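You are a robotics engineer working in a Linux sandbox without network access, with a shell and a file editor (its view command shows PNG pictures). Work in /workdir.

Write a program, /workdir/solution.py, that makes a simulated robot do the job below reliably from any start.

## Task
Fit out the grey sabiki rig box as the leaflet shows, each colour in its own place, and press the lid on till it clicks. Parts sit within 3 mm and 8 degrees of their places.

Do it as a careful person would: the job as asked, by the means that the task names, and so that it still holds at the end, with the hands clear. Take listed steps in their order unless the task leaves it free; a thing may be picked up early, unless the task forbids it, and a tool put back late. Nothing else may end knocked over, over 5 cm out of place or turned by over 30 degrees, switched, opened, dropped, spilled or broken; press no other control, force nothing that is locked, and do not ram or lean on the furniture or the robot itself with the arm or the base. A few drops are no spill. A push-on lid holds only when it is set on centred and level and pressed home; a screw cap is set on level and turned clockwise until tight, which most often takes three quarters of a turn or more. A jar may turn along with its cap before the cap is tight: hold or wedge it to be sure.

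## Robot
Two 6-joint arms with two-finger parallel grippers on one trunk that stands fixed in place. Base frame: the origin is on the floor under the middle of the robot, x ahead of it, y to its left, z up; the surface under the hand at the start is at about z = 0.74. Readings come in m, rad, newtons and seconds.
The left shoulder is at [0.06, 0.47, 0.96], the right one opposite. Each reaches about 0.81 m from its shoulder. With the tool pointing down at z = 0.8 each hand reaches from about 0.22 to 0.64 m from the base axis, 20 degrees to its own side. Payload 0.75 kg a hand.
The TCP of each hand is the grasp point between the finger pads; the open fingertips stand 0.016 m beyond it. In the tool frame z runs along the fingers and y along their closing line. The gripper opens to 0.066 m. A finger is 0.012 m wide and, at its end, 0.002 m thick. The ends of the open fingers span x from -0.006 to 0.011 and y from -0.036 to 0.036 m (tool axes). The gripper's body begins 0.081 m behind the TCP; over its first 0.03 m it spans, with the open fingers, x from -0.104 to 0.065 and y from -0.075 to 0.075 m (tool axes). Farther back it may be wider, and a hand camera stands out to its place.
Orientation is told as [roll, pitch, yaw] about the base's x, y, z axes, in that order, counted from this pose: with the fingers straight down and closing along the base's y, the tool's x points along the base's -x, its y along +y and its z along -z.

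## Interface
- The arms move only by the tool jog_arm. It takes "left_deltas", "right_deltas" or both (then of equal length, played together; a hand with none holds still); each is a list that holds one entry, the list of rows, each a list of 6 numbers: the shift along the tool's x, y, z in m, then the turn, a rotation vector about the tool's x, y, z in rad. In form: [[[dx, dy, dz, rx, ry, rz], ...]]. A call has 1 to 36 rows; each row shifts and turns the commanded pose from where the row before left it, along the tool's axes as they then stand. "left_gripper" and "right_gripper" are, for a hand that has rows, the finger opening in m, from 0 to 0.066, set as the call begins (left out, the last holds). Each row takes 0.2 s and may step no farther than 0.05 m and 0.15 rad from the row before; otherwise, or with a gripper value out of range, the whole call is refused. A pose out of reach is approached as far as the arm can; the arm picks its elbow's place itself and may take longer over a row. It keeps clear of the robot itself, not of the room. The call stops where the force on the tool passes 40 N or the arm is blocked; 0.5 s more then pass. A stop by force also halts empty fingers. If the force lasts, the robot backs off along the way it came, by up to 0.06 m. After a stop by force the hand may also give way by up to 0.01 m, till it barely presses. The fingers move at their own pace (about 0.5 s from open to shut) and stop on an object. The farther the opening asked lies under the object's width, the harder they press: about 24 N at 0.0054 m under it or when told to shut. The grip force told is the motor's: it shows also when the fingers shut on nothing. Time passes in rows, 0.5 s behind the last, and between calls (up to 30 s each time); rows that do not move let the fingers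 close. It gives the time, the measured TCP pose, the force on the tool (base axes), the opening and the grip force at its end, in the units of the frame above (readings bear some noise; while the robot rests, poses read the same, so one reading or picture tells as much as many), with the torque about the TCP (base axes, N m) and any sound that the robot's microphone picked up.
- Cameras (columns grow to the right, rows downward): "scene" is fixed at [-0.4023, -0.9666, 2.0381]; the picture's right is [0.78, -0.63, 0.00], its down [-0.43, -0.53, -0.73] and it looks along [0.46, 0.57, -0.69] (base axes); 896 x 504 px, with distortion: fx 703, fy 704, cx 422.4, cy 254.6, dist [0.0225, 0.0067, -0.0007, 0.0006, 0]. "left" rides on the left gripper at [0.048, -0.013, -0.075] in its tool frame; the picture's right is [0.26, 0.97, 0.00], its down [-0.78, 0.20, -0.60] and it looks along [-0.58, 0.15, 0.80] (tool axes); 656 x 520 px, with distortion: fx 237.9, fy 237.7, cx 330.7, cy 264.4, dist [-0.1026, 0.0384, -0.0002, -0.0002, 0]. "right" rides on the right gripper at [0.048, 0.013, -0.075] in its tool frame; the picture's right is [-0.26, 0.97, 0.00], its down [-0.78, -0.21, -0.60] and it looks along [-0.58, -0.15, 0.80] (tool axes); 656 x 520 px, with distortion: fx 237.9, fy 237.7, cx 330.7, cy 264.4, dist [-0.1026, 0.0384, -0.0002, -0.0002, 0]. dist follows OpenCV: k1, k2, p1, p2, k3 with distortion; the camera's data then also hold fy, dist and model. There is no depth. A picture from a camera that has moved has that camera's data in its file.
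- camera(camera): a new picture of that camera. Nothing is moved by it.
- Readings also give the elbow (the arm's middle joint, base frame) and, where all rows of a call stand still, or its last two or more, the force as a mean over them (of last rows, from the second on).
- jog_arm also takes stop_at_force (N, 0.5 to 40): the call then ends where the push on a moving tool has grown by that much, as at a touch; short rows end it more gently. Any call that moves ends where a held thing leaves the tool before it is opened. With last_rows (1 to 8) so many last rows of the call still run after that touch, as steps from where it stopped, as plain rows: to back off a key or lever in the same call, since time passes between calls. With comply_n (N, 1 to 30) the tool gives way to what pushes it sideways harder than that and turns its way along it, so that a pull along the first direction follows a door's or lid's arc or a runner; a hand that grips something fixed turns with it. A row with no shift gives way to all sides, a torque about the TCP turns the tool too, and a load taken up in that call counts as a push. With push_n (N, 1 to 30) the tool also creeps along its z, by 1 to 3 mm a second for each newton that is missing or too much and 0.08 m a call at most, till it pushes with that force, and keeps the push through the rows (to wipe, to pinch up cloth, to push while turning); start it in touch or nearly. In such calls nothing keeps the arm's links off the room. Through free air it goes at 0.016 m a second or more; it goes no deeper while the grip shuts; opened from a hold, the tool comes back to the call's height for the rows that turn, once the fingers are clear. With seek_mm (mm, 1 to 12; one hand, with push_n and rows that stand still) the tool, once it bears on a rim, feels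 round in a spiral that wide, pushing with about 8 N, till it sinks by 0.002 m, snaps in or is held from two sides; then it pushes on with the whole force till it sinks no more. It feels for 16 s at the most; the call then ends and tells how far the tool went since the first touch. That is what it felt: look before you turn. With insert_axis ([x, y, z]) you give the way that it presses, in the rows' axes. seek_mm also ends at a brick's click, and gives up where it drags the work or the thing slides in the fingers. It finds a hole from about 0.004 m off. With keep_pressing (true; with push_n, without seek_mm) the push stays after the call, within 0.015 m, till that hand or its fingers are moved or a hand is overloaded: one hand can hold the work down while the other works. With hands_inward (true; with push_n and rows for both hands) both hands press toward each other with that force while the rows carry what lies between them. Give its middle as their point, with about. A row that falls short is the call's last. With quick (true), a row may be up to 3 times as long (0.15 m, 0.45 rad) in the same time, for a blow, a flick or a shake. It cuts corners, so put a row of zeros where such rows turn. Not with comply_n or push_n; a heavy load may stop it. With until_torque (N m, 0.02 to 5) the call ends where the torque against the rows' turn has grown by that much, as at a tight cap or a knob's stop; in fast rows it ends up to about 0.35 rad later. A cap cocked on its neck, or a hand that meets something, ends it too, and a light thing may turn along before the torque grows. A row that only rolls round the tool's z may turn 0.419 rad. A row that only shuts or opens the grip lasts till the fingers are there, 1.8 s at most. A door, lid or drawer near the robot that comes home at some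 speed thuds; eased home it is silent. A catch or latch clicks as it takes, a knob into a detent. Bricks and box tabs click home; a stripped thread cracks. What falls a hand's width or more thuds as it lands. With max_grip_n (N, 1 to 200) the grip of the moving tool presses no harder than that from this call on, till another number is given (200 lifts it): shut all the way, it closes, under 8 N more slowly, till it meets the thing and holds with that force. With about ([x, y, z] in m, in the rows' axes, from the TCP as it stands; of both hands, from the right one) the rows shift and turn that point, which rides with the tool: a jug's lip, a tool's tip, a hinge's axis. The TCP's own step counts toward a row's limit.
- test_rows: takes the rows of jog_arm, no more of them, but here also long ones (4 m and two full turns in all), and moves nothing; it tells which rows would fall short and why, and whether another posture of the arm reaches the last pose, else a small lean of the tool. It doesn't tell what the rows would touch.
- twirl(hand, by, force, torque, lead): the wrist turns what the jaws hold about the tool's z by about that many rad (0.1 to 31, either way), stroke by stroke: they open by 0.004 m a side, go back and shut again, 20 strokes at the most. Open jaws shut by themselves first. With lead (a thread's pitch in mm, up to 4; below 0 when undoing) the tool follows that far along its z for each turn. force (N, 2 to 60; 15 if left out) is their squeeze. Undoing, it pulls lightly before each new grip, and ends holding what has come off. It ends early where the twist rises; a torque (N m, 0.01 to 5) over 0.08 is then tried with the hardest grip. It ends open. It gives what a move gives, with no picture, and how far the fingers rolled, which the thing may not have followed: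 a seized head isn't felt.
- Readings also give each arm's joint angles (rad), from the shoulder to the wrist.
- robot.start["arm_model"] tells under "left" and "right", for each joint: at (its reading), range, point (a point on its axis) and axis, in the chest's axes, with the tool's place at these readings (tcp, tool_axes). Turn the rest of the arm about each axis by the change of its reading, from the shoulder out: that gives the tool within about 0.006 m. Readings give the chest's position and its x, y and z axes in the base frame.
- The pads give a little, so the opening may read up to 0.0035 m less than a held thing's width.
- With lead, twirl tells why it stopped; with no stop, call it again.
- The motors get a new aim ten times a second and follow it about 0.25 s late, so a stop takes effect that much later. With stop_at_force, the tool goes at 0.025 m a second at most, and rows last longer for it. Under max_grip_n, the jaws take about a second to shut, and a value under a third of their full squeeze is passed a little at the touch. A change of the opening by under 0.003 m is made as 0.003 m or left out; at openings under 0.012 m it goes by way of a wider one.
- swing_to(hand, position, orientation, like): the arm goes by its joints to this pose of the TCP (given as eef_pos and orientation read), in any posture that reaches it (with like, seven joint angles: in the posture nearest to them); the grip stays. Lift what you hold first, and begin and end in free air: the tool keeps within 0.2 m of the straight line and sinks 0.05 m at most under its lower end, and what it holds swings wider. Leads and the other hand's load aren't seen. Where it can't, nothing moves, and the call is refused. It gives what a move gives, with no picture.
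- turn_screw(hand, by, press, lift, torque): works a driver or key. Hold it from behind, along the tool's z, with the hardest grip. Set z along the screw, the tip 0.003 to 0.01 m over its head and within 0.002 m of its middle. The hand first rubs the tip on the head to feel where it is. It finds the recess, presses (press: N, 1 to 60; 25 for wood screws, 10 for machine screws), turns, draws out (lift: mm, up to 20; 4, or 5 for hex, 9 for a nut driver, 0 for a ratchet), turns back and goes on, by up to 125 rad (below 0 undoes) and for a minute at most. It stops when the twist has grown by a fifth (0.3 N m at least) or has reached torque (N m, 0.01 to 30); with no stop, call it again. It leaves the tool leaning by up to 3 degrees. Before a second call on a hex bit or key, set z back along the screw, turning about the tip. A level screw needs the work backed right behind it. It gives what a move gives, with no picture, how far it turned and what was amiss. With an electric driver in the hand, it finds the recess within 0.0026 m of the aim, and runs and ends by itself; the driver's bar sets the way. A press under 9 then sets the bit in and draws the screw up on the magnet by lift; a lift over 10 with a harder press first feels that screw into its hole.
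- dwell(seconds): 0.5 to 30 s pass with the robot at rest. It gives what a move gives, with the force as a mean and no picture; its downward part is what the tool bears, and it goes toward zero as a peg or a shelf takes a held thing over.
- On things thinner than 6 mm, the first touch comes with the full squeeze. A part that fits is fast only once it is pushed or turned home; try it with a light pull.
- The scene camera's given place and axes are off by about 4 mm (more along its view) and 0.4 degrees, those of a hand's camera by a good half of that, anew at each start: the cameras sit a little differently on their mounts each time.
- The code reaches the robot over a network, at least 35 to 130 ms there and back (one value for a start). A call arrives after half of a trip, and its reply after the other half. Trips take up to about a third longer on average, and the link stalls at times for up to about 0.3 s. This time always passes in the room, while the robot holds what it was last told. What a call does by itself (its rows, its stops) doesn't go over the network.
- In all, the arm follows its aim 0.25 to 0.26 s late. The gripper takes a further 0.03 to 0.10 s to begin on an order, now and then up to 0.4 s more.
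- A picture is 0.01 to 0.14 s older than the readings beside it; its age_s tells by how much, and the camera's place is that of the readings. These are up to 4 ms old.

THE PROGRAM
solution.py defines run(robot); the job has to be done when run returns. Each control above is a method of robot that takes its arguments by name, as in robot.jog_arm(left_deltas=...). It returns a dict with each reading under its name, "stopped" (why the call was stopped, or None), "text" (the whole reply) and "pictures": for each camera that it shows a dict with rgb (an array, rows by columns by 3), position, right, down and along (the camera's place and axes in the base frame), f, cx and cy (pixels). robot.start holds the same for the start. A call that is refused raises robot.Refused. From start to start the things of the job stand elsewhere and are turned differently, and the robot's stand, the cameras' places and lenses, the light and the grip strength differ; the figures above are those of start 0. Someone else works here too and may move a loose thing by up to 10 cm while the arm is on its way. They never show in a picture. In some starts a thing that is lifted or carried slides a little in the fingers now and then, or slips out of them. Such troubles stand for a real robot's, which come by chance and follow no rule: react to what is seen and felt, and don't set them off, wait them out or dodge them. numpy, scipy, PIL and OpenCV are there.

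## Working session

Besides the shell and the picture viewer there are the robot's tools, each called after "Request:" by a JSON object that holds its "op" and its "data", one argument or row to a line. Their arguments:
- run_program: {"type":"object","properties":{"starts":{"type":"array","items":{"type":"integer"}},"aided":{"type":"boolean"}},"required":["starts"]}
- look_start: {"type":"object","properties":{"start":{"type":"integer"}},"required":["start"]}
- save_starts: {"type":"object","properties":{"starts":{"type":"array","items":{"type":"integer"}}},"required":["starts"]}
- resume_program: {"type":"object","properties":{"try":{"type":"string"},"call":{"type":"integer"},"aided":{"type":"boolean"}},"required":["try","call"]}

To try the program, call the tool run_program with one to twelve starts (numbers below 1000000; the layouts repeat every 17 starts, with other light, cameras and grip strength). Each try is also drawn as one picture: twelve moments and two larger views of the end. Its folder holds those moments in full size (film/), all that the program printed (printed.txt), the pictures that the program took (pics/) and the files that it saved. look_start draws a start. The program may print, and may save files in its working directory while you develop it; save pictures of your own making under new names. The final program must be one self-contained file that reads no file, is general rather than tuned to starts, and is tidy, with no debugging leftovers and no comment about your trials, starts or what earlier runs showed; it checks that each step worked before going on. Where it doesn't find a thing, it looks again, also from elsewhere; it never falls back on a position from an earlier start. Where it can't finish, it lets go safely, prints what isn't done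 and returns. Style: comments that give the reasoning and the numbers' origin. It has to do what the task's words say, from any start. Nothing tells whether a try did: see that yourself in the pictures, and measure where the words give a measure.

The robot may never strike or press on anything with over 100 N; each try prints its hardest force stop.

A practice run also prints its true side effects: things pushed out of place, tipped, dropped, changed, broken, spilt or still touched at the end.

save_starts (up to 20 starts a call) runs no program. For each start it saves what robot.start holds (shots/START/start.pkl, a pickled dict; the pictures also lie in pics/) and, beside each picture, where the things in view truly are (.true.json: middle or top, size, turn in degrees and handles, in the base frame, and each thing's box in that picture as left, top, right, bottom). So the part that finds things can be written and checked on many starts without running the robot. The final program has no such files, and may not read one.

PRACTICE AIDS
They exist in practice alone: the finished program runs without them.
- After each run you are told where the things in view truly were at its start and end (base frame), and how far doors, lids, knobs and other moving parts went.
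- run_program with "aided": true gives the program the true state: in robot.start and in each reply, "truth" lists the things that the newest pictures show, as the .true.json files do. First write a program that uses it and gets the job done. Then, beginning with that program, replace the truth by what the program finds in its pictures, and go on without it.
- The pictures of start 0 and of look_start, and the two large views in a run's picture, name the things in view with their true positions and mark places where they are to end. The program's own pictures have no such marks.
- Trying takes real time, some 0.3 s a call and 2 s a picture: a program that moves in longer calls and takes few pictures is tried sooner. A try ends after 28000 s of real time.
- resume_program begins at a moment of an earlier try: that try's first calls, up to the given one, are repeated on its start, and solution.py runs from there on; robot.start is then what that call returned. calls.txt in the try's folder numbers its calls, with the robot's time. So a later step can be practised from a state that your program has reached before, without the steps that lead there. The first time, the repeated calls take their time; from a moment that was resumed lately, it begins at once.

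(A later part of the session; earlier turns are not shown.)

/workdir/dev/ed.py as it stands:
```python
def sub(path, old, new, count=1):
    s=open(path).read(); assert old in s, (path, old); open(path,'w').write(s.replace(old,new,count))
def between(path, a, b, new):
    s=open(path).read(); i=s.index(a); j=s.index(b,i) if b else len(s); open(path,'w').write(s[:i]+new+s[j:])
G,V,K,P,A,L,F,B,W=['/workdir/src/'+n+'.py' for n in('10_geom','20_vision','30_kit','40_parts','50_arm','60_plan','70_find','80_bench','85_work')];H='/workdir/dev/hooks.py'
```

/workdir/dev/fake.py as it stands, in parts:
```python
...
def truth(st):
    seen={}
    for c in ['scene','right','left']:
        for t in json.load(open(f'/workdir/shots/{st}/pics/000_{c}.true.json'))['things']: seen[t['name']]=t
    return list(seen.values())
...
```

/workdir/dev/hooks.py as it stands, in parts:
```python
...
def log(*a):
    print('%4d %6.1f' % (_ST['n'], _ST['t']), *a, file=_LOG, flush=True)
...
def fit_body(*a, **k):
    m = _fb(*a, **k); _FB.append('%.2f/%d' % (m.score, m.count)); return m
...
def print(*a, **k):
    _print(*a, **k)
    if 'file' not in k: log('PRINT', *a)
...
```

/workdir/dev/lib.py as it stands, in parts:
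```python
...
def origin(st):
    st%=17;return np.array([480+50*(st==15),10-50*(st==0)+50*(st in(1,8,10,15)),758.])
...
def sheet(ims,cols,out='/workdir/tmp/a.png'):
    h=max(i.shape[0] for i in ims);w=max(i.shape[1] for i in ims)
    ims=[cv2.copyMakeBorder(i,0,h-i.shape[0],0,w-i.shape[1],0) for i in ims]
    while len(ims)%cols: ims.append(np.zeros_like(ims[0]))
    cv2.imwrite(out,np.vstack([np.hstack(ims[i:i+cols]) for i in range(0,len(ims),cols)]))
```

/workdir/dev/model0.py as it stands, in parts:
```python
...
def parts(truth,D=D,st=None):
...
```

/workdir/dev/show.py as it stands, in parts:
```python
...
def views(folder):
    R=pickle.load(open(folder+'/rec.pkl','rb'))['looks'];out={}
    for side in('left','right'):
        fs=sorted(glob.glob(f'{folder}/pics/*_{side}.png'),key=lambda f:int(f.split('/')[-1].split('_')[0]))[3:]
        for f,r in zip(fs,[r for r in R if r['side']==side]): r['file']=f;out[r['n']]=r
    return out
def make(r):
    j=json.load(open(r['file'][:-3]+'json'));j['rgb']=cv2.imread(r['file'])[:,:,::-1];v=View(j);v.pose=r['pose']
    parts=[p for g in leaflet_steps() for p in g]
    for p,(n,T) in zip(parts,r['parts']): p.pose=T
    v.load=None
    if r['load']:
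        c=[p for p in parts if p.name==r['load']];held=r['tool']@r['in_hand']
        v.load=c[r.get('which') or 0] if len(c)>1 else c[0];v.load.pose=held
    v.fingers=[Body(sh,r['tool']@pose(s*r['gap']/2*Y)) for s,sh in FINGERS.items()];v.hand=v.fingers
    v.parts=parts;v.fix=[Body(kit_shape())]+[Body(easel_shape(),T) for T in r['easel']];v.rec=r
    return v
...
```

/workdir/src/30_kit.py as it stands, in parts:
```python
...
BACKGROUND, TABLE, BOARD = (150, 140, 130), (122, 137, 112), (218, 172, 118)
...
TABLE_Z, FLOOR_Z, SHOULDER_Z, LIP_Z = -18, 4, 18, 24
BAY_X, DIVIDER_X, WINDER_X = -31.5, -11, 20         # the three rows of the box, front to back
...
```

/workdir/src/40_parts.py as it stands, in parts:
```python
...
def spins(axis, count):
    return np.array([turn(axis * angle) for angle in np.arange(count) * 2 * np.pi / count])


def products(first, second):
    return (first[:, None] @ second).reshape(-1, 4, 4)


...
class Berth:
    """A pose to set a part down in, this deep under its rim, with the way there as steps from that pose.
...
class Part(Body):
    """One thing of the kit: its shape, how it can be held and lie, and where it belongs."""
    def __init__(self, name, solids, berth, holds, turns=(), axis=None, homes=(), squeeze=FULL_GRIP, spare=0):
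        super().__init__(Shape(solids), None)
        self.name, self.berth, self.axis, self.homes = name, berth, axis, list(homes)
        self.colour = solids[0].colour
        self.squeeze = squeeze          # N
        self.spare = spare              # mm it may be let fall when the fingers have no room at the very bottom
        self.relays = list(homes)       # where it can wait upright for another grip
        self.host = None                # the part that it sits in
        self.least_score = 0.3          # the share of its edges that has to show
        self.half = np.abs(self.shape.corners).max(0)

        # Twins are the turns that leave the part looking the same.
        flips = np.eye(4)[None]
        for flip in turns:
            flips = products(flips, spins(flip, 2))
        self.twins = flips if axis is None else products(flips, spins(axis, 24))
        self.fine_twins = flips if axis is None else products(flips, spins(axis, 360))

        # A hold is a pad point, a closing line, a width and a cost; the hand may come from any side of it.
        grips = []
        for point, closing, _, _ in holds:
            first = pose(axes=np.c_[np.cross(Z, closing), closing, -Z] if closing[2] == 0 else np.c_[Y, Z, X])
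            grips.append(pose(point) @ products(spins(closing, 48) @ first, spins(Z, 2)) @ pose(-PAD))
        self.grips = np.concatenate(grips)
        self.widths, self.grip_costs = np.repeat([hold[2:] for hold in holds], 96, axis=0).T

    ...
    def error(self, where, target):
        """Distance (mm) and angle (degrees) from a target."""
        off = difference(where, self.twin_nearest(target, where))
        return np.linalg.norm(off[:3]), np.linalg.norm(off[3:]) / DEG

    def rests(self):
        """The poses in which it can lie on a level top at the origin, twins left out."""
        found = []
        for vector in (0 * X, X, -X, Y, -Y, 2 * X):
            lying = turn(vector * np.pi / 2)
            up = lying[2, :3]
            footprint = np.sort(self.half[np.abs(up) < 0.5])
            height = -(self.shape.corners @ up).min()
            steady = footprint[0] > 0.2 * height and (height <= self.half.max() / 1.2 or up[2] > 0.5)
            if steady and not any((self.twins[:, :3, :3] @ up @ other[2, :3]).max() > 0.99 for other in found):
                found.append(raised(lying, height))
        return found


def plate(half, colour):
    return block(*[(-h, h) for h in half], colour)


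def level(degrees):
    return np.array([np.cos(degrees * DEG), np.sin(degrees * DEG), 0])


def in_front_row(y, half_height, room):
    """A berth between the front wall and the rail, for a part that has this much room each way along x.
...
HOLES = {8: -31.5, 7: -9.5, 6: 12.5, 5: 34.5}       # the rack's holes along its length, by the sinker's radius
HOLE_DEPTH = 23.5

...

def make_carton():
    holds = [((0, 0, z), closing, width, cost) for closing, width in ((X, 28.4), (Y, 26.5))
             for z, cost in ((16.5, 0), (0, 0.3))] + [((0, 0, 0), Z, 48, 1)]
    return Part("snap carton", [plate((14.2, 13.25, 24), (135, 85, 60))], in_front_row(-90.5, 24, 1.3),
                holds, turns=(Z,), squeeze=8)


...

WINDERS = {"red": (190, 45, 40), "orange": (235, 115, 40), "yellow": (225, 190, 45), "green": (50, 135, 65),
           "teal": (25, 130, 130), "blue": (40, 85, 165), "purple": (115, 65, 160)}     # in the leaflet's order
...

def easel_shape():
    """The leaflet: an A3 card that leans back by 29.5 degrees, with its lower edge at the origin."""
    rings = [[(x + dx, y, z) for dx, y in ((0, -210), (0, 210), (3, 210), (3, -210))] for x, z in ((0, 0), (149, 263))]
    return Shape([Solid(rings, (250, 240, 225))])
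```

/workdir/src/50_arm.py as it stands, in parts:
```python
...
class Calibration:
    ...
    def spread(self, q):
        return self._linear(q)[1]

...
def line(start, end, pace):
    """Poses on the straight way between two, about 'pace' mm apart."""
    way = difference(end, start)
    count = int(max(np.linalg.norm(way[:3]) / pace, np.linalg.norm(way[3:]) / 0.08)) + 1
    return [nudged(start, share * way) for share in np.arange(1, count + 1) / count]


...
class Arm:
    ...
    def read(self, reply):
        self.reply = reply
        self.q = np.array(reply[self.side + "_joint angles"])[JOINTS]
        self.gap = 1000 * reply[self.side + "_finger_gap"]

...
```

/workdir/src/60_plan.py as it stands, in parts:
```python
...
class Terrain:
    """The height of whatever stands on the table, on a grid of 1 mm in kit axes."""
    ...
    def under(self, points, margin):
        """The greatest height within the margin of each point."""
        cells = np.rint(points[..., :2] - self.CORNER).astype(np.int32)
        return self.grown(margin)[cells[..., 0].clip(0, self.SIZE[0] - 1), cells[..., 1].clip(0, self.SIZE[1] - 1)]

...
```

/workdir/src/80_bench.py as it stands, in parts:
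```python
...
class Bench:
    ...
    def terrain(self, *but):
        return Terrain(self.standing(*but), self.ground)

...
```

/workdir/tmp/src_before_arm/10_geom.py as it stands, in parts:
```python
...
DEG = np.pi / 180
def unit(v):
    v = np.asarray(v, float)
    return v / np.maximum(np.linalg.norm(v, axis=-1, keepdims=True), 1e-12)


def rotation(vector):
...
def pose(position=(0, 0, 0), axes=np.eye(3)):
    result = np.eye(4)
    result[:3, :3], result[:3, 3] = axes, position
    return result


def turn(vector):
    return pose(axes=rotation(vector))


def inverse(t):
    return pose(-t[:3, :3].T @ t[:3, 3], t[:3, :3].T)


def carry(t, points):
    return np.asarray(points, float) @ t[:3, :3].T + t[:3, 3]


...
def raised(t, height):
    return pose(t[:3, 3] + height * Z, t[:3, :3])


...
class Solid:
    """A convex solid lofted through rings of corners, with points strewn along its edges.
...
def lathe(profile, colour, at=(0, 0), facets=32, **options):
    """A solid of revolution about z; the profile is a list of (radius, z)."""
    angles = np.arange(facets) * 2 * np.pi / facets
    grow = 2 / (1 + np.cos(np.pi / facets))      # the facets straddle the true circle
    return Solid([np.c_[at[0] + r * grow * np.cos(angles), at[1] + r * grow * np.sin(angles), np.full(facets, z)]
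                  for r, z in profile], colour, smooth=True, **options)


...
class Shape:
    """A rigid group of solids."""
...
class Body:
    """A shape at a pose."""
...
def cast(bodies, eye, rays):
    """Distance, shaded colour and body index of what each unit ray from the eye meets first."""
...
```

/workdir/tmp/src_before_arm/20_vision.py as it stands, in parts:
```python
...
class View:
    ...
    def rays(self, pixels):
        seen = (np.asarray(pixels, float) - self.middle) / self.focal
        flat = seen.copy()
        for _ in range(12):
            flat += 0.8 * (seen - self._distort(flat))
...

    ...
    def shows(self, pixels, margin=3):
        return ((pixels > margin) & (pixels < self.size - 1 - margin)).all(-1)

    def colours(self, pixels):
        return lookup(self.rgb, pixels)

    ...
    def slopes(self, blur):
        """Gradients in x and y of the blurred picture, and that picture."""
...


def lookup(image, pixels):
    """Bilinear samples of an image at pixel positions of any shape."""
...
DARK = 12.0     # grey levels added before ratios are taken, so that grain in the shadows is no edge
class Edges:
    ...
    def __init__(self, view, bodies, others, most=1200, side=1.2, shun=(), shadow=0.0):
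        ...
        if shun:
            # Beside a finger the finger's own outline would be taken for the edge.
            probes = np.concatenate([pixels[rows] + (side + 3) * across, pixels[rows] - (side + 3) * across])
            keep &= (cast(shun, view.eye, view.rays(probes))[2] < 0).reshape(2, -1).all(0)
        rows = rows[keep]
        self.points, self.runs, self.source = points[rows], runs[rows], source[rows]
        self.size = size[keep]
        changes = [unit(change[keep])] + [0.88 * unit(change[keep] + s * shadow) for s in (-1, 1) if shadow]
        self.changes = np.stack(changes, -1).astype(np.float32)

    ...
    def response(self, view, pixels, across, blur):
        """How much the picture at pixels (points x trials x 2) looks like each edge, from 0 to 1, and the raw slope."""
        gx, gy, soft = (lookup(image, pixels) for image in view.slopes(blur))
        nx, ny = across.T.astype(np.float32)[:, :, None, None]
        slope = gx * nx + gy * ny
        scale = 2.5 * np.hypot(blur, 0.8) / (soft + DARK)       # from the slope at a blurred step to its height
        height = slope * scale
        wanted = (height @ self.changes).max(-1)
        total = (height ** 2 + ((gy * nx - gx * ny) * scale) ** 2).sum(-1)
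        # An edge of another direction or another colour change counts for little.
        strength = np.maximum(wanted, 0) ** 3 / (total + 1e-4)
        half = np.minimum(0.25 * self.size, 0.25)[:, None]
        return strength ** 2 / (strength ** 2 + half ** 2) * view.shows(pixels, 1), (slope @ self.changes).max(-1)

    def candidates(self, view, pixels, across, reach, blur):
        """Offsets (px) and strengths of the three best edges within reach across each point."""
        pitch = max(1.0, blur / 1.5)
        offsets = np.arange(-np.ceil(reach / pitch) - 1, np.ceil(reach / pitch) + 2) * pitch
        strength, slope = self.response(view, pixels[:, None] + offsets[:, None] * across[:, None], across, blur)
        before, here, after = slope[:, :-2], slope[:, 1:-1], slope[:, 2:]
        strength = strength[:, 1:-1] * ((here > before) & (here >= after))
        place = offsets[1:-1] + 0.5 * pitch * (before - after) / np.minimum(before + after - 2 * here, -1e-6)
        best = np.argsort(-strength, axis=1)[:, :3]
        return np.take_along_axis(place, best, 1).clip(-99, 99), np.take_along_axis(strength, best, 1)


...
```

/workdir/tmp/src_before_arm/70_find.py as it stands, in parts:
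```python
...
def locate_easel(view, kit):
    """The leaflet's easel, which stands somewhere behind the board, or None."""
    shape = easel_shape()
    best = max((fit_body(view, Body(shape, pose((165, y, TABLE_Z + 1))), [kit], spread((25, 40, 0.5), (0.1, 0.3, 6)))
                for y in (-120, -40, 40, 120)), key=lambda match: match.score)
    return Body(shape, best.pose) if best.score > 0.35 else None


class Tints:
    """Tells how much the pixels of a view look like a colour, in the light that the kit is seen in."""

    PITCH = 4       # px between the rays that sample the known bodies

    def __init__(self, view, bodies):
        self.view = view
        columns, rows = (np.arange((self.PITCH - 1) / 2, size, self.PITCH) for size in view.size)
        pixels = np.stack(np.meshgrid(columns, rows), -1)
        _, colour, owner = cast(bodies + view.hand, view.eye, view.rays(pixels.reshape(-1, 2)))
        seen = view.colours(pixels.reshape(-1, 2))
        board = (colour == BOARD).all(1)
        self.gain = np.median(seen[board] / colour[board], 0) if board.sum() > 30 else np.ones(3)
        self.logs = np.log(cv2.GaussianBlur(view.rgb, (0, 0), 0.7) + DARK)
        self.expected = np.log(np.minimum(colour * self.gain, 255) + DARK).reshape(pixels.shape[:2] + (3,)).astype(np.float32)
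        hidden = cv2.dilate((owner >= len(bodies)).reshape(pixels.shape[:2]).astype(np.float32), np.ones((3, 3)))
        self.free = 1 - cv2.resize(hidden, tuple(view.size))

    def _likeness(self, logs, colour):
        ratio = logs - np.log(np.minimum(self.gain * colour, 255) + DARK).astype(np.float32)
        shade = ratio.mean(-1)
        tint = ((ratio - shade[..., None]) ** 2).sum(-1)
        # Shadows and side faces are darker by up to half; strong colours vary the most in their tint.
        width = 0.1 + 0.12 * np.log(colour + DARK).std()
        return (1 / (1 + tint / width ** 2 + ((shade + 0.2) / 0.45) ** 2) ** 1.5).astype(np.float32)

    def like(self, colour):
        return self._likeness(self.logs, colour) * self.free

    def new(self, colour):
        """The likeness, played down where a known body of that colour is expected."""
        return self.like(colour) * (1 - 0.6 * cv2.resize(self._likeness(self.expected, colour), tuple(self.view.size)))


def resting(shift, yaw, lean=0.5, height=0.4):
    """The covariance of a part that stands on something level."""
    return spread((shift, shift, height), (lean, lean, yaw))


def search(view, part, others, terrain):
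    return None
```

View /workdir/start0/pics/000_right.png

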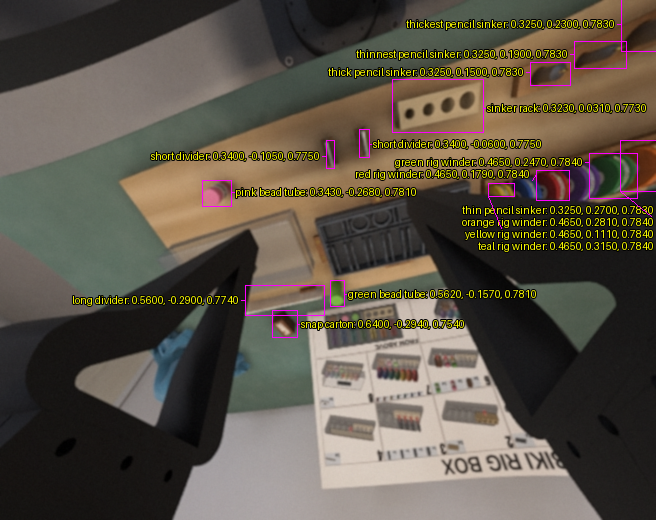

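```bash
cd /workdir; cat > tmp/edit.py <<'E'
exec(open('dev/ed.py').read())
between(F,'class Tints:',None,'''class Tints:
    """Tells how much the pixels of a view look like a colour, in the light that the kit is seen in."""

    PITCH = 4       # px between the rays that sample the known bodies

    def __init__(self, view, bodies):
        columns, rows = (np.arange((self.PITCH - 1) / 2, size, self.PITCH) for size in view.size)
        pixels = np.stack(np.meshgrid(columns, rows), -1).reshape(-1, 2)
        _, colour, owner = cast(bodies + view.hand, view.eye, view.rays(pixels))
        board = (colour == BOARD).all(1)
        self.gain = np.median(view.colours(pixels[board]) / BOARD, 0) if board.sum() > 30 else np.ones(3)
        self.logs = np.log(cv2.GaussianBlur(view.rgb, (0, 0), 0.7) + DARK)

        def as_picture(values):
            return cv2.resize(values.reshape(len(rows), len(columns), -1).astype(np.float32), tuple(view.size))

        self.free = 1 - cv2.dilate(as_picture(owner >= len(bodies)), np.ones((7, 7)))
        self.explained = self.like(as_picture(colour))

    def like(self, colour):
        wanted = np.log(np.minimum(self.gain * colour, 255) + DARK).astype(np.float32)
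        ratio = self.logs - wanted
        shade = ratio.mean(-1)
        tint = ((ratio - shade[..., None]) ** 2).sum(-1)
        # Shadows and side faces are darker by up to half; strong colours vary the most in their tint.
        width = 0.04 + 0.25 * wanted.std(-1)
        return (1 + tint / width ** 2 + ((shade + 0.25) / 0.5) ** 2) ** -1.5 * self.free

    def odds(self, colour):
        """From 0 to 1, how much better the colour accounts for each pixel than the known bodies do."""
        like = self.like(colour)
        return (like / (like + self.explained + 0.05)).astype(np.float32)


def resting(shift, yaw, lean=0.2, height=0.1):
    """The covariance of a part that stands on something level."""
    return spread((shift, shift, height), (lean, lean, yaw))


def outline_scores(view, odds, corners):
    """How well outlines, each given by a set of corners, enclose a patch of high odds."""
    pixels = view.pixels(corners)
    ways = np.array([level(angle)[:2] for angle in range(0, 360, 30)])
    rim = np.take_along_axis(pixels, (pixels @ ways.T).argmax(1)[..., None], 1)
    rim = np.concatenate([rim, (rim + np.roll(rim, 1, 1)) / 2], 1)
    middle = rim.mean(1, keepdims=True)
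    inside = np.mean([lookup(odds, middle + share * (rim - middle)).mean(1) for share in (0.85, 0.7, 0.4)], 0)
    outside = lookup(odds, middle + 1.15 * (rim - middle) + 2 * unit(rim - middle)).mean(1)
    return (inside - 0.5 * outside) * (view.shows(rim).mean(1) > 0.7)


def guesses(view, part, tints, terrain):
    """The few poses at rest, anywhere on the table, whose outlines best match a patch of the part's colour."""
    odds = tints.odds(part.colour)
    patches = cv2.GaussianBlur(odds, (0, 0), 4) - 0.7 * cv2.GaussianBlur(odds, (0, 0), 16)
    coloured = np.vstack([solid.corners[::len(solid.corners) // 16 or 1] for solid in part.shape.solids
                          if (solid.colour == part.colour).all()])
    grid = np.mgrid[-260:260:3, -480:480:3].reshape(2, -1).T
    found = []
    for rest in part.rests():
        corners = carry(rest, coloured)
        spots = np.c_[grid, terrain.under(grid, np.abs(corners[:, :2]).max(0).min().round())]
        middles = spots + corners.mean(0)
        pixels = view.pixels(middles)
        ahead = unit(middles - view.eye) @ view.pose[:3, 2] > 0.4
        spots = spots[np.argsort(-lookup(patches, pixels) * (view.shows(pixels) & ahead))[:200]]
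        turns = np.array(part.distinct(spins(Z, 24) @ rest)) @ inverse(rest)
        poses = products(np.array([pose(spot) for spot in spots]), turns)
        scores = outline_scores(view, odds, corners @ np.swapaxes(poses[:, :3, :3], 1, 2) + poses[:, None, :3, 3])
        for _ in range(3):
            best = poses[scores.argmax()]
            found.append((scores.max(), best @ rest))
            scores[np.linalg.norm(poses[:, :3, 3] - best[:3, 3], axis=1) < 10] = -1
    found.sort(key=lambda guess: -guess[0])
    return [guess for guess in found[:5] if guess[0] > max(0.15, 0.6 * found[0][0])]


def label_vote(view, part, where):
    """From -1 to 1, how well the side that faces the camera shows the part's label the right way round."""
    eye = carry(inverse(where), view.eye)
    if part.label is None or abs(eye[0]) < part.half[0] + 0.2 * np.linalg.norm(eye):
        return 0.0
    up, across = np.meshgrid(np.arange(-22, 22, 0.5), np.arange(-10, 10, 0.5))
    face = np.stack([np.full_like(up, part.half[0]), across, up], -1) * [np.sign(eye[0]), np.sign(eye[0]), 1]
    patch = view.colours(view.pixels(carry(where, face))).mean(-1)
    return float(cv2.matchTemplate(patch, part.label, cv2.TM_CCOEFF_NORMED).max())


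def tell_apart(view, part, others, where):
    """The best match among the poses in which the part would fill about the same space."""
    matches = [fit_body(view, Body(part.shape, alike), others, resting(1.5, 2), view.hand)
               for alike in part.look_alikes(where)]
    return max(matches, key=lambda m: m.count * (m.score - 0.3 + 0.5 * label_vote(view, part, m.pose)))


def search(view, part, others, terrain, tints):
    """The best match of the part anywhere in the view, or None."""
    best, bar = None, part.least_score + 0.35
    for outline, where in guesses(view, part, tints, terrain):
        match = fit_body(view, Body(part.shape, where), others, resting(3, 8), view.hand)
        if match.count >= 20 and match.score + outline > bar:
            best, bar = match, match.score + outline
    if best:
        best = tell_apart(view, part, others, best.pose);best.bar=bar
    return best
''')
sub(P,'''    def rests(self):''','''    def distinct(self, poses):
        """The poses, less those that are twins of an earlier one."""
        found = []
        for where in poses:
            if all(self.error(where, other)[1] > 5 for other in found):
                found.append(where)
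        return found

    def look_alikes(self, where):
        """The poses on the same footing that fill the same space to 2 mm, this one first; none stands on its head."""
        cube = Rotation.create_group("O").as_matrix()
        others = [where @ pose(axes=axes) for axes in cube if np.abs(np.abs(axes) @ self.half - self.half).max() < 2]
        others = self.distinct([where] + [other for other in others if other[2, 2] > -0.5])
        return [raised(other, (np.abs(other[2, :3]) - np.abs(where[2, :3])) @ self.half) for other in others]

    def rests(self):''')
sub(P,'''        self.least_score = 0.3          # the share of its edges that has to show
''','''        self.least_score = 0.3          # the share of its edges that has to show
        self.label = None               # what is printed on its sides along x, at 2 px a millimetre
''')
between(P,'def make_carton','WINDERS =','''# The word on the carton, 36 x 13 mm. It reads from the bottom up, and nothing else tells the top from the bottom.
SNAPS = (" ####  ## ###   ####  ######  #### ",
         "## ### ######   ####  ## ### ## ###",
         "####   ######  ###### ###### ####  ",
         "  #### ######  ###### #####    ####",
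         "## ### ## ###  ###### ###    ## ###",
         " ####  ## ### ### ### ###     #### ")


def make_carton():
    holds = [((0, 0, z), closing, width, cost) for closing, width in ((X, 28.4), (Y, 26.5))
             for z, cost in ((16.5, 0), (0, 0.3))] + [((0, 0, 0), Z, 48, 1)]
    carton = Part("snap carton", [plate((14.2, 13.25, 24), (135, 85, 60))], in_front_row(-90.5, 24, 1.3),
                  holds, turns=(Z,), squeeze=8)
    carton.label = cv2.resize((np.array([list(row) for row in SNAPS]) == "#").astype(np.float32), (72, 26))
    return carton


def make_tube(name, colour, y):
    solids = [lathe([(10.75, -23.2), (10.75, 12.5)], colour), lathe([(11.35, 12.5), (11.35, 23.2)], colour)]
    holds = [((0, 0, z), level(a), width, cost) for a in range(0, 180, 15)
             for z, width, cost in ((18, 22.2, 0), (0, 21, 0.3))] + [((0, 0, 0), Z, 46.4, 1)]
    return Part(f"{name} bead tube", solids, Berth(pose((BAY_X, y, FLOOR_Z + 23.2)), 10.5), holds, axis=Z, squeeze=15)


''')
sub(P,'HOLE_DEPTH = 23.5','HOLE_DEPTH = 22')
E
python3 tmp/edit.py
cat > dev/tfind.py <<'E'
exec(open('/workdir/dev/show.py').read().split("if __name__")[0])
def true_pose(st,name):
    if name=='lid': return pose((-25,-255,23))
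    t=[t for t in truth(st%17) if t['name']==name]
    if not t: return None
    t=t[0];R=rotation(Z*(t['yaw']+90)*DEG)
    if t['tilt']>45: R=rotation(Z*t['yaw']*DEG)@rotation(X*np.pi/2)
    return pose(np.array(t['centre'])*1000-origin(st),R)
if __name__=='__main__':
  for run in sys.argv[1:]:
    st=int(run.split('start')[1]);V=views('runs/'+run);t0=time.time();print('==',run)
    for n in sorted(V)[:7]:
        v=make(V[n]);loose=[p for p in v.parts if not p.homes]
        for p in loose: p.pose=None
        if v.parts[-2].pose is None: continue
        others=v.fix+[p for p in v.parts if p.pose is not None];ter=Terrain(others);tin=Tints(v,others);line=[]
        for p in loose:
            m=search(v,p,others,ter,tin);T=true_pose(st,p.name)
            if m:
                d,a=p.error(m.pose,T) if T is not None else (-1,-1)
                line.append('%s %.2f+%.2f/%d %s %.0fmm %.0f°'%(p.name[:4],m.score,m.bar-m.score,m.count,'' if d<5 else 'BAD'+str(m.pose[:3,3].round().astype(int)),d,a))
        print(n,' | '.join(line))
    print('time %.1f'%(time.time()-t0))
E
(python3 dev/tfind.py 009_start0 009_start13 009_start14 009_start15 011_start5 > tmp/o1 2>&1 &  python3 dev/tfind.py 009_start16 009_start2 009_start4 009_start6 011_start13 > tmp/o2 2>&1; wait); cat tmp/o1 tmp/o2
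```

```text
== 009_start0
17 sink 0.21+0.46/99 BAD[ 245 -166  186] 497mm 138° | snap 0.61+0.67/70  1mm 90° | pink 0.75+0.73/67  0mm 0° | lid 0.58+0.68/451  1mm 1°
19 sink 0.46+0.47/93 BAD[ 168 -201   45] 425mm 120° | snap 0.70+0.58/83  1mm 90° | pink 0.52+0.16/111 BAD[166  70  30] 425mm 90° | gree 0.66+0.63/73  0mm 0° | lid 0.53+0.37/454  1mm 2°
21 sink 0.15+0.62/68 BAD[202 -77  94] 396mm 98° | snap 0.82+0.49/101  0mm 90° | gree 0.68+0.64/113  1mm 1°
23 sink 0.43+0.50/111 BAD[ 208 -126  103] 424mm 93° | snap 0.65+0.66/93  1mm 90° | gree 0.66+0.74/90  1mm 0° | lid 0.44+0.27/273 BAD[ -7 -38  77] 224mm 90°
25 sink 0.36+0.54/83 BAD[158 -60  34] 342mm 180° | snap 0.47+0.39/85 BAD[173 -41  52] 220mm 112° | pink 0.74+0.57/86  1mm 0° | gree 0.74+0.78/59  1mm 0° | lid 0.52+0.61/395  1mm 0°
time 43.6
== 009_start13
17 sink 0.45+0.61/49 BAD[ 139 -152   37] 361mm 132° | snap 0.52+0.50/80  1mm 0° | pink 0.69+0.33/53 BAD[ 137 -224   24] 359mm 90° | gree 0.57+0.44/75  0mm 0° | lid 0.60+0.54/481  0mm 1°
19 sink 0.37+0.54/58 BAD[ 235 -169  169] 473mm 125° | snap 0.46+0.47/105 BAD[ 133 -223   24] 254mm 106° | pink 0.52+0.19/71 BAD[ 154 -237   51] 381mm 90°
21 sink 0.49+0.44/98 BAD[ 220 -167  167] 460mm 116° | snap 0.44+0.49/116 BAD[ 159 -136   52] 309mm 94°
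23 sink 0.39+0.65/55 BAD[ 234 -146  166] 460mm 180° | snap 0.47+0.56/104 BAD[ 162 -121   52] 320mm 107° | lid 0.64+0.22/227 BAD[  9 -66  59] 195mm 180°
25 sink 0.33+0.55/93 BAD[ 145 -142   30] 359mm 180° | snap 0.87+0.45/102  0mm 1° | pink 0.72+0.60/69  0mm 0° | gree 0.75+0.76/74  0mm 0° | lid 0.57+0.61/356  1mm 0°
time 46.5
== 009_start14
17 sink 0.40+0.48/142 BAD[  70 -233   47] 375mm 180° | snap 0.69+0.63/129  0mm 1° | pink 0.72+0.25/43 BAD[ 194 -148   15] 367mm 90° | gree 0.68+0.52/106  0mm 0° | lid 0.66+0.71/437 BAD[-126 -279   23] 103mm 89°
19 sink 0.40+0.41/162 BAD[  78 -236   47] 382mm 90° | pink 0.54+0.26/108 BAD[167  65  31] 263mm 90° | gree 0.52+0.19/103 BAD[171  77  28] 385mm 90° | lid 0.37+0.31/560 BAD[ 24 -88  27] 174mm 1°
21 sink 0.50+0.50/103 BAD[198 -79  40] 372mm 114° | snap 0.43+0.43/109 BAD[202 -54  45] 344mm 118° | pink 0.64+0.32/69 BAD[ 190 -147   16] 364mm 90° | lid 0.33+0.33/349 BAD[ 211 -121   77] 277mm 179°
23 sink 0.40+0.46/104 BAD[190 -54  40] 355mm 180° | snap 0.60+0.46/96 BAD[197 -44  49] 341mm 119° | pink 0.44+0.28/61 BAD[196 -52  40] 320mm 90° | lid 0.41+0.39/324 BAD[ 40 -28  43] 237mm 180°
25 sink 0.46+0.51/63 BAD[192 -67  49] 362mm 180° | snap 0.73+0.56/114  0mm 1° | pink 0.76+0.57/75  0mm 0° | gree 0.82+0.63/77  0mm 0° | lid 0.52+0.42/443 BAD[-125 -281   23] 104mm 90°
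time 51.5
== 009_start15
17 sink 0.32+0.62/76 BAD[ 140 -177   31] 377mm 127° | snap 0.59+0.43/105  0mm 0° | gree 0.53+0.51/81  0mm 0° | lid 0.35+0.50/223 BAD[-26   8  77] 268mm 119°
19 sink 0.32+0.59/67 BAD[ 216 -177  165] 461mm 115° | snap 0.42+0.49/102 BAD[ 135 -221   16] 247mm 92°
21 sink 0.31+0.62/113 BAD[ 185 -115   92] 385mm 180° | snap 0.30+0.50/102 BAD[ 162 -127   45] 286mm 119°
23 sink 0.39+0.69/55 BAD[ 156 -131   33] 361mm 180° | snap 0.46+0.47/61 BAD[ 169 -124   45] 294mm 92° | pink 0.66+0.57/71  0mm 0° | gree 0.61+0.70/72  1mm 0° | lid 0.44+0.58/295  1mm 1°
25 snap 0.69+0.43/50 BAD[-235  -84   -4] 175mm 90°
time 43.2
== 011_start5
17 snap 0.84+0.62/116  0mm 0° | pink 0.73+0.57/117  0mm 0° | lid 0.64+0.54/504  0mm 1°
19 sink 0.41+0.49/124 BAD[163  42   9] 305mm 90° | gree 0.78+0.69/84  1mm 0° | lid 0.60+0.30/442  1mm 1°
21 sink 0.26+0.60/116 BAD[198 -46  94] 368mm 180° | snap 0.28+0.43/121 BAD[164  27  39] 362mm 106° | gree 0.30+0.40/90 BAD[152  35  -7] 80mm 90°
23 sink 0.45+0.48/184 BAD[151   8  19] 299mm 90° | snap 0.50+0.46/91 BAD[186  41  43] 389mm 92° | gree 0.65+0.61/89  0mm 1° | lid 0.75+0.30/195 BAD[ -9 -50  77] 213mm 90°
25 sink 0.44+0.50/58 BAD[175  26  44] 320mm 123° | snap 0.90+0.36/105  0mm 0° | pink 0.71+0.65/71  0mm 0° | gree 0.56+0.62/51  1mm 0° | lid 0.27+0.62/501 BAD[-49  54  77] 315mm 119°
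time 52.2
== 009_start16
17 sink 0.38+0.40/125 BAD[  69 -234   47] 374mm 180° | snap 0.53+0.60/87  1mm 0° | pink 0.57+0.58/104  0mm 0° | lid 0.60+0.46/501  1mm 1°
19 sink 0.31+0.53/100 BAD[168 -37  17] 327mm 161° | snap 0.36+0.49/92 BAD[169   1  27] 374mm 96° | pink 0.60+0.16/57 BAD[171 -41  15] 303mm 90° | gree 0.80+0.54/45  1mm 1°
21 sink 0.26+0.59/103 BAD[225  52 148] 389mm 160° | snap 0.35+0.40/81 BAD[186  22  43] 401mm 108° | gree 0.64+0.54/68  1mm 0°
23 sink 0.33+0.54/81 BAD[206 138 103] 363mm 130° | snap 0.55+0.52/108 BAD[182  15  46] 394mm 101° | gree 0.57+0.62/65  1mm 3° | lid 0.77+0.23/192 BAD[-25 -46  77] 216mm 90°
25 sink 0.36+0.59/67 BAD[171  11  33] 318mm 108° | snap 0.91+0.56/107  0mm 0° | pink 0.69+0.59/75  0mm 0° | gree 0.53+0.61/36  1mm 4° | lid 0.21+0.62/450 BAD[-42  33  77] 293mm 120°
time 47.0
== 009_start2
17 sink 0.17+0.49/95 BAD[ 229 -163  182] 458mm 90° | snap 0.71+0.57/122  0mm 1° | gree 0.42+0.50/97  0mm 0° | lid 0.60+0.56/511  0mm 1°
19 sink 0.44+0.52/101 BAD[159 -46  10] 320mm 110° | snap 0.34+0.38/81 BAD[177  31  32] 351mm 93° | lid 0.61+0.24/449  1mm 1°
21 sink 0.17+0.52/65 BAD[233  15 130] 402mm 148° | snap 0.30+0.40/88 BAD[170 -89  44] 293mm 115°
23 sink 0.15+0.62/52 BAD[ 230 -168  177] 460mm 90° | snap 0.54+0.51/88 BAD[177 -86  43] 301mm 92° | pink 0.79+0.38/100  1mm 0° | lid 0.43+0.22/336 BAD[ -3 -46  43] 211mm 0°
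25 sink 0.34+0.60/91 BAD[ 158 -104   34] 338mm 171° | snap 0.79+0.33/99  0mm 0° | pink 0.74+0.69/52  1mm 0° | gree 0.79+0.75/87  0mm 0° | lid 0.54+0.57/366  1mm 0°
time 47.5
== 009_start4
17 sink 0.39+0.43/126 BAD[  71 -228   47] 361mm 120° | snap 0.78+0.50/122  0mm 0° | gree 0.64+0.59/50  1mm 0° | lid 0.62+0.64/512  0mm 1°
19 sink 0.30+0.48/110 BAD[177  44  12] 330mm 133° | pink 0.79+0.35/53  1mm 179° | gree 0.60+0.55/56  0mm 0° | lid 0.64+0.32/448  1mm 2°
21 sink 0.26+0.59/75 BAD[223 -23  91] 391mm 159° | snap 0.32+0.50/117 BAD[180 -34  33] 407mm 107° | pink 0.81+0.15/85  1mm 179° | gree 0.58+0.50/64  0mm 0°
23 sink 0.55+0.50/53 BAD[242 188 103] 427mm 136° | snap 0.47+0.48/97 BAD[202 -16  43] 435mm 92° | pink 0.74+0.37/68  1mm 179° | gree 0.69+0.59/65  1mm 0° | lid 0.48+0.27/326 BAD[ -3 -47  43] 211mm 1°
25 sink 0.47+0.51/48 BAD[192 -35  37] 357mm 173° | snap 0.91+0.56/132  0mm 0° | pink 0.69+0.64/35  1mm 178° | lid 0.61+0.62/346  1mm 0°
time 48.9
== 009_start6
17 sink 0.32+0.41/126 BAD[  69 -243   47] 368mm 177° | snap 0.62+0.62/98  0mm 0° | pink 0.65+0.60/110  0mm 0° | gree 0.70+0.75/45  1mm 0° | lid 0.58+0.50/479  0mm 1°
19 sink 0.23+0.56/129 BAD[162 -30   6] 306mm 101° | snap 0.36+0.50/63 BAD[178 -20  32] 349mm 91° | gree 0.68+0.64/60  0mm 0°
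21 sink 0.40+0.65/93 BAD[227  81 169] 388mm 147° | snap 0.38+0.48/135 BAD[183 -20  47] 353mm 111° | gree 0.70+0.56/64  0mm 0°
23 sink 0.24+0.52/76 BAD[210  -4  94] 355mm 136° | snap 0.54+0.54/110 BAD[177 -11  52] 354mm 111° | gree 0.64+0.67/61  0mm 0° | lid 0.42+0.23/359 BAD[ -4 -46  43] 211mm 1°
25 sink 0.34+0.57/66 BAD[170 -29  29] 314mm 180° | snap 0.76+0.55/109  0mm 2° | pink 0.49+0.62/73  0mm 0° | lid 0.20+0.61/447 BAD[-43  32  77] 293mm 119°
time 48.4
== 011_start13
17 sink 0.44+0.60/43 BAD[ 149 -150   37] 367mm 132° | snap 0.49+0.53/77  1mm 0° | pink 0.72+0.34/52 BAD[ 138 -224   24] 360mm 90° | gree 0.55+0.40/74  0mm 0° | lid 0.35+0.53/288 BAD[-31  30  77] 290mm 117°
19 sink 0.39+0.58/98 BAD[145 -98   5] 334mm 90° | snap 0.49+0.42/102 BAD[ 136 -223   20] 258mm 105° | pink 0.50+0.22/70 BAD[ 154 -237   51] 381mm 90°
21 sink 0.40+0.51/56 BAD[ 219 -163  168] 458mm 113° | snap 0.48+0.46/115 BAD[ 161 -135   51] 312mm 94° | pink 0.43+0.22/55 BAD[ 168 -236   46] 389mm 90°
23 sink 0.36+0.66/54 BAD[ 232 -147  167] 459mm 128° | snap 0.54+0.50/91 BAD[ 170 -123   46] 325mm 106° | lid 0.65+0.23/228 BAD[  9 -63  59] 198mm 180°
25 sink 0.34+0.54/93 BAD[ 145 -142   31] 358mm 180° | snap 0.87+0.44/100  0mm 1° | pink 0.71+0.55/68  0mm 0° | gree 0.75+0.77/72  0mm 0° | lid 0.59+0.60/368  1mm 0°
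time 49.5
```

```bash
cd /workdir; cat > tmp/t.py <<'E'
exec(open('dev/tfind.py').read().split("if __name__")[0] if 0 else open('/workdir/dev/show.py').read().split("if __name__")[0])
ims=[]
for run,n in (('009_start0',25),('009_start14',25),('011_start5',25),('009_start16',25),('009_start2',25),('009_start4',25)):
    v=make(views('runs/'+run)[n]);loose=[p for p in v.parts if not p.homes];T=v.parts[0].pose
    for p in loose: p.pose=None
    others=v.fix+[p for p in v.parts if p.pose is not None];tin=Tints(v,others)
    o=tin.odds(v.parts[0].colour)
    ims+=[v.rgb[:200,150:600,::-1].astype(np.uint8),np.repeat((o[:200,150:600,None]*255).astype(np.uint8),3,2)]
    if T is not None:
        for pt in ((11,20,15),(-11,-20,15),(0,-43,15),(15,0,0),(0,-31.5,15),(0,-9.5,15),(40,0,-15)): print((v.colours(v.pixels(carry(T,[pt])))[0]/tin.gain).round(),end=' ')
        print(tin.gain)
sheet(ims,4)
E
python3 tmp/t.py
```

```text
(no output)
```

View /workdir/tmp/a.png

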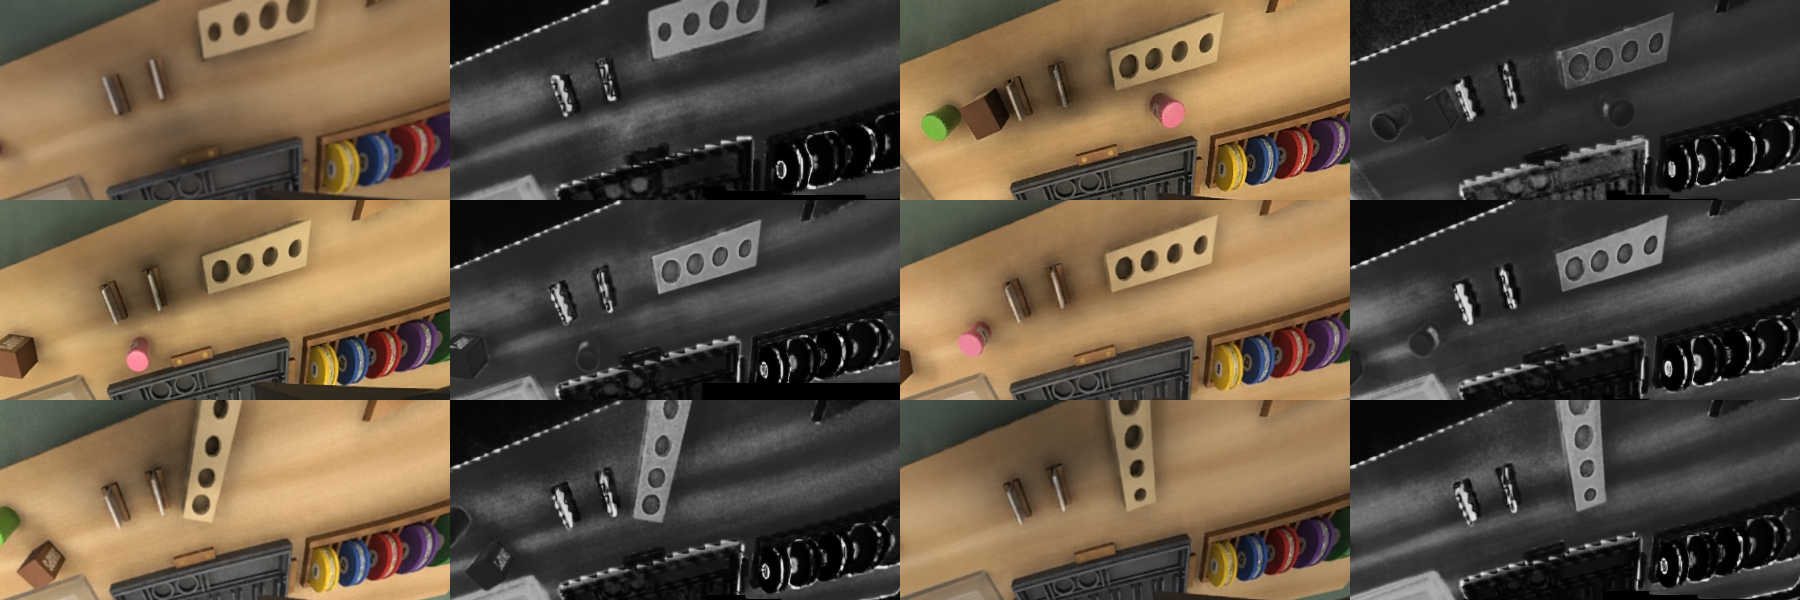

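```bash
cd /workdir; cat > tmp/edit.py <<'E'
exec(open('dev/ed.py').read())
sub(F,'''        self.free = 1 - cv2.dilate(as_picture(owner >= len(bodies)), np.ones((7, 7)))
        self.explained = self.like(as_picture(colour))
''','''        # Nothing is to be looked for on the fingers, or on the leaflet with its pictures of the parts.
        hidden = np.array([body.shape is EASEL for body in bodies] + [True] * len(view.hand) + [False])[owner]
        self.free = 1 - cv2.dilate(as_picture(hidden), np.ones((7, 7)))
        self.explained = cv2.dilate(self.like(as_picture(colour)), np.ones((5, 5)))
''')
sub(F,"** -1.5 * self.free","** -3 * self.free")
sub(F,"self.explained + 0.05","self.explained + 0.01")
sub(F,'''    shape = easel_shape()
    best = max((fit_body(view, Body(shape, pose(''','''    best = max((fit_body(view, Body(EASEL, pose(''')
sub(F,"return Body(shape, best.pose)","return Body(EASEL, best.pose)")
between(P,'def easel_shape',None,'''# The leaflet: an A3 card that leans back by 29.5 degrees, with its lower edge at the origin.
EASEL = Shape([Solid([[(x + dx, y, z) for dx, y in ((0, -210), (0, 210), (3, 210), (3, -210))]
                      for x, z in ((0, 0), (149, 263))], (250, 240, 225))])
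''')
sub('/workdir/dev/show.py','easel_shape()','EASEL')
sub(F,"(view.shows(pixels) & ahead))","(view.shows(pixels) & ahead & (spots[:, 2] < 60)))")
E
python3 tmp/edit.py; grep -n easel_shape src/* dev/*; python3 -m cProfile -s cumtime dev/tfind.py 009_start0 | head -45
```

```text
== 009_start0
17 sink 0.23+0.57/129 BAD[ -27 -197   15] 298mm 180° | snap 0.61+0.57/70  1mm 90° | pink 0.75+0.76/67  0mm 0° | lid 0.58+0.71/451  1mm 1°
19 snap 0.70+0.51/83  1mm 90° | gree 0.66+0.61/73  0mm 0° | lid 0.53+0.20/454  1mm 2°
21 sink 0.36+0.48/248 BAD[  74 -189   47] 349mm 178° | snap 0.82+0.42/101  0mm 90° | gree 0.68+0.64/113  1mm 1°
23 sink 0.34+0.42/211 BAD[  72 -179   47] 340mm 180° | snap 0.65+0.63/93  1mm 90° | gree 0.66+0.73/90  1mm 0° | lid 0.74+0.16/175 BAD[-24 -41  77] 221mm 90°
25 sink 0.17+0.52/114 BAD[ -23 -187   15] 291mm 179° | pink 0.74+0.49/86  1mm 0° | gree 0.74+0.72/59  1mm 0° | lid 0.52+0.65/395  1mm 0°
time 51.5
         9821287 function calls (9797080 primitive calls) in 52.674 seconds

   Ordered by: cumulative time

   ncalls  tottime  percall  cumtime  percall filename:lineno(function)
    520/1    0.013    0.000   52.677   52.677 {built-in method builtins.exec}
        1    0.006    0.006   52.677   52.677 tfind.py:1(<module>)
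       25    0.003    0.000   38.037    1.521 70_find.py:120(search)
      150    0.008    0.000   23.364    0.156 20_vision.py:231(fit_body)
      150    0.011    0.000   19.654    0.131 20_vision.py:215(align)
       25    0.303    0.012   14.469    0.579 70_find.py:76(guesses)
     1360    3.291    0.002   11.967    0.009 20_vision.py:126(response)
       96    0.486    0.005   11.445    0.119 20_vision.py:159(rough_steps)
        7    0.001    0.000   11.380    1.626 <string>:12(make)
        7    0.002    0.000   10.508    1.501 40_parts.py:219(leaflet_steps)
      133    0.198    0.001    9.980    0.075 40_parts.py:43(__init__)
     5187    0.586    0.000    9.176    0.002 40_parts.py:8(spins)
   157734    0.255    0.000    8.452    0.000 10_geom.py:41(turn)
   148734    7.792    0.000    7.792    0.000 {method 'reduce' of 'numpy.ufunc' objects}
   159523    3.880    0.000    6.916    0.000 10_geom.py:22(rotation)
      396    0.249    0.001    6.128    0.015 20_vision.py:77(__init__)
      588    0.626    0.001    5.591    0.010 20_vision.py:183(refine)
    23336    0.038    0.000    5.237    0.000 {built-in method builtins.all}
       49    0.009    0.000    5.220    0.107 40_parts.py:199(make_winder)
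       18    0.001    0.000    4.972    0.276 70_find.py:113(tell_apart)
       88    0.011    0.000    4.723    0.054 40_parts.py:83(distinct)
    16785    0.030    0.000    4.697    0.000 40_parts.py:87(<genexpr>)
    15671    0.034    0.000    4.686    0.000 {method 'max' of 'numpy.ndarray' objects}
     1193    2.476    0.002    4.678    0.004 10_geom.py:168(cast)
    15015    0.113    0.000    4.676    0.000 40_parts.py:78(error)
    15671    0.018    0.000    4.652    0.000 _methods.py:41(_amax)
11428/4852    0.014    0.000    4.305    0.001 {built-in method builtins.max}
      588    0.004    0.000    4.240    0.007 20_vision.py:228(<genexpr>)
    16137    0.219    0.000    4.169    0.000 10_geom.py:63(difference)
       70    1.164    0.017    3.513    0.050 70_find.py:64(outline_scores)
    16137    0.961    0.000    3.388    0.000 10_geom.py:31(rotvec)
       70    0.084    0.001    3.359    0.048 60_plan.py:36(under)
       70    0.003    0.000    3.251    0.046 60_plan.py:29(grown)
```

```bash
cd /workdir; cat > tmp/edit.py <<'E'
exec(open('dev/ed.py').read())
between(V,'''        gx, gy, soft = (lookup(image, pixels)''','''        # An edge of another direction''','''        gx, gy, soft = (np.ascontiguousarray(lookup(image, pixels).swapaxes(1, 2)) for image in view.slopes(blur))
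        nx, ny = across.T.astype(np.float32)[:, :, None, None]
        slope = gx * nx + gy * ny
        scale = np.float32(2.5 * np.hypot(blur, 0.8)) / (soft + DARK)       # from a blurred step's slope to its height
        wanted = np.maximum((self.changes @ (slope * scale)).max(1), 0)
        total = ((gx * gx + gy * gy) * scale * scale).sum(1)
''')
between(V,'''        strength = np.maximum(wanted, 0) ** 3''','''    def candidates''','''        strength = wanted * wanted * wanted / (total + 1e-4)
        half = np.minimum(0.25 * self.size, 0.25).astype(np.float32)[:, None]
        return strength ** 2 / (strength ** 2 + half ** 2) * view.shows(pixels, 1), (self.changes @ slope).max(1)

''')
sub(V,"self.changes = np.stack(changes, -1)","self.changes = np.stack(changes, 1)")
sub(V,"        return ((pixels > margin) & (pixels < self.size - 1 - margin)).all(-1)",
"""        inside = (pixels > margin) & (pixels < (self.size - 1 - margin).astype(np.float32))
        return inside[..., 0] & inside[..., 1]""")
sub(P,"    return np.array([turn(axis * angle) for angle in np.arange(count) * 2 * np.pi / count])",
"""    result = np.tile(np.eye(4), (count, 1, 1))
    result[:, :3, :3] = Rotation.from_rotvec(np.outer(np.arange(count) * 2 * np.pi / count, axis)).as_matrix()
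    return result""")
between(P,'''        found = []
        for where in poses:''','''    def look_alikes''','''        found, twins = [], np.zeros((1, 9))
        for where in poses:
            if (twins @ where[:3, :3].ravel()).max() < 2.99:        # the trace of a turn by 6 degrees
                found.append(where)
                twins = np.vstack([twins, (where @ self.fine_twins)[:, :3, :3].reshape(-1, 9)])
        return found

''')
sub(F,"terrain.under(grid, np.abs(corners[:, :2]).max(0).min().round())","terrain.under(grid, 5)")
sub('/workdir/dev/tfind.py',"        for p in loose:\n            m=search(v,p,others,ter,tin);T=true_pose(st,p.name)\n","""        for p in loose[::-1]:
            m=search(v,p,others,ter,tin);T=true_pose(st,p.name)
            if p.name=='lid':
                p.pose=T if st!=14 else pose((-126,-279,23),rotation(Z*np.pi/2));others=others+[p];ter=Terrain(others);tin=Tints(v,others)
""")
E
python3 tmp/edit.py; python3 -m cProfile -s tottime dev/tfind.py 009_start14 | head -35
```

```text
== 009_start14
17 lid 0.66+0.77/437 BAD[-126 -279   23] 103mm 89° | gree 0.68+0.46/106  0mm 0° | snap 0.69+0.76/129  0mm 1° | sink 0.35+0.35/128 BAD[  70 -264   15] 399mm 90°
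19 
21 
23 lid 0.48+0.36/339 BAD[ -4 -46  43] 211mm 1°
25 lid 0.52+0.42/443 BAD[-125 -281   23] 104mm 90° | gree 0.82+0.58/77  0mm 0° | pink 0.76+0.66/75  0mm 0° | snap 0.72+0.47/116  0mm 1°
time 25.1
         3676810 function calls (3655073 primitive calls) in 26.285 seconds

   Ordered by: internal time

   ncalls  tottime  percall  cumtime  percall filename:lineno(function)
    63018    2.186    0.000    2.186    0.000 {method 'reduce' of 'numpy.ufunc' objects}
      709    1.985    0.003    3.488    0.005 10_geom.py:168(cast)
     3137    1.836    0.001    1.836    0.001 {remap}
     1200    1.411    0.001    1.652    0.001 60_plan.py:15(_add)
      925    1.239    0.001    4.527    0.005 20_vision.py:127(response)
       70    1.186    0.017    3.386    0.048 70_find.py:64(outline_scores)
     9888    1.060    0.000    1.294    0.000 20_vision.py:21(_distort)
     4176    0.744    0.000    1.452    0.000 20_vision.py:29(pixels)
    39083    0.742    0.000    0.742    0.000 {method 'reshape' of 'numpy.ndarray' objects}
       78    0.740    0.009    0.740    0.009 {GaussianBlur}
       35    0.504    0.014    1.516    0.043 70_find.py:44(like)
      375    0.473    0.001    3.710    0.010 20_vision.py:183(refine)
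     6156    0.380    0.000    0.380    0.000 {method 'argmax' of 'numpy.ndarray' objects}
       71    0.371    0.005    4.554    0.064 20_vision.py:159(rough_steps)
       25    0.325    0.013    6.696    0.268 70_find.py:76(guesses)
      917    0.325    0.000    1.102    0.001 10_geom.py:93(__init__)
    32867    0.321    0.000    0.768    0.000 _linalg.py:2623(norm)
     1298    0.320    0.000    0.325    0.000 20_vision.py:44(shows)
      995    0.300    0.000    0.300    0.000 {method 'argsort' of 'numpy.ndarray' objects}
     7111    0.276    0.000    0.388    0.000 _index_tricks_impl.py:344(__getitem__)
     4613    0.256    0.000    0.695    0.000 numeric.py:1556(cross)
     2775    0.255    0.000    0.255    0.000 {built-in method numpy.ascontiguousarray}
     5187    0.251    0.000    0.506    0.000 40_parts.py:8(spins)
```

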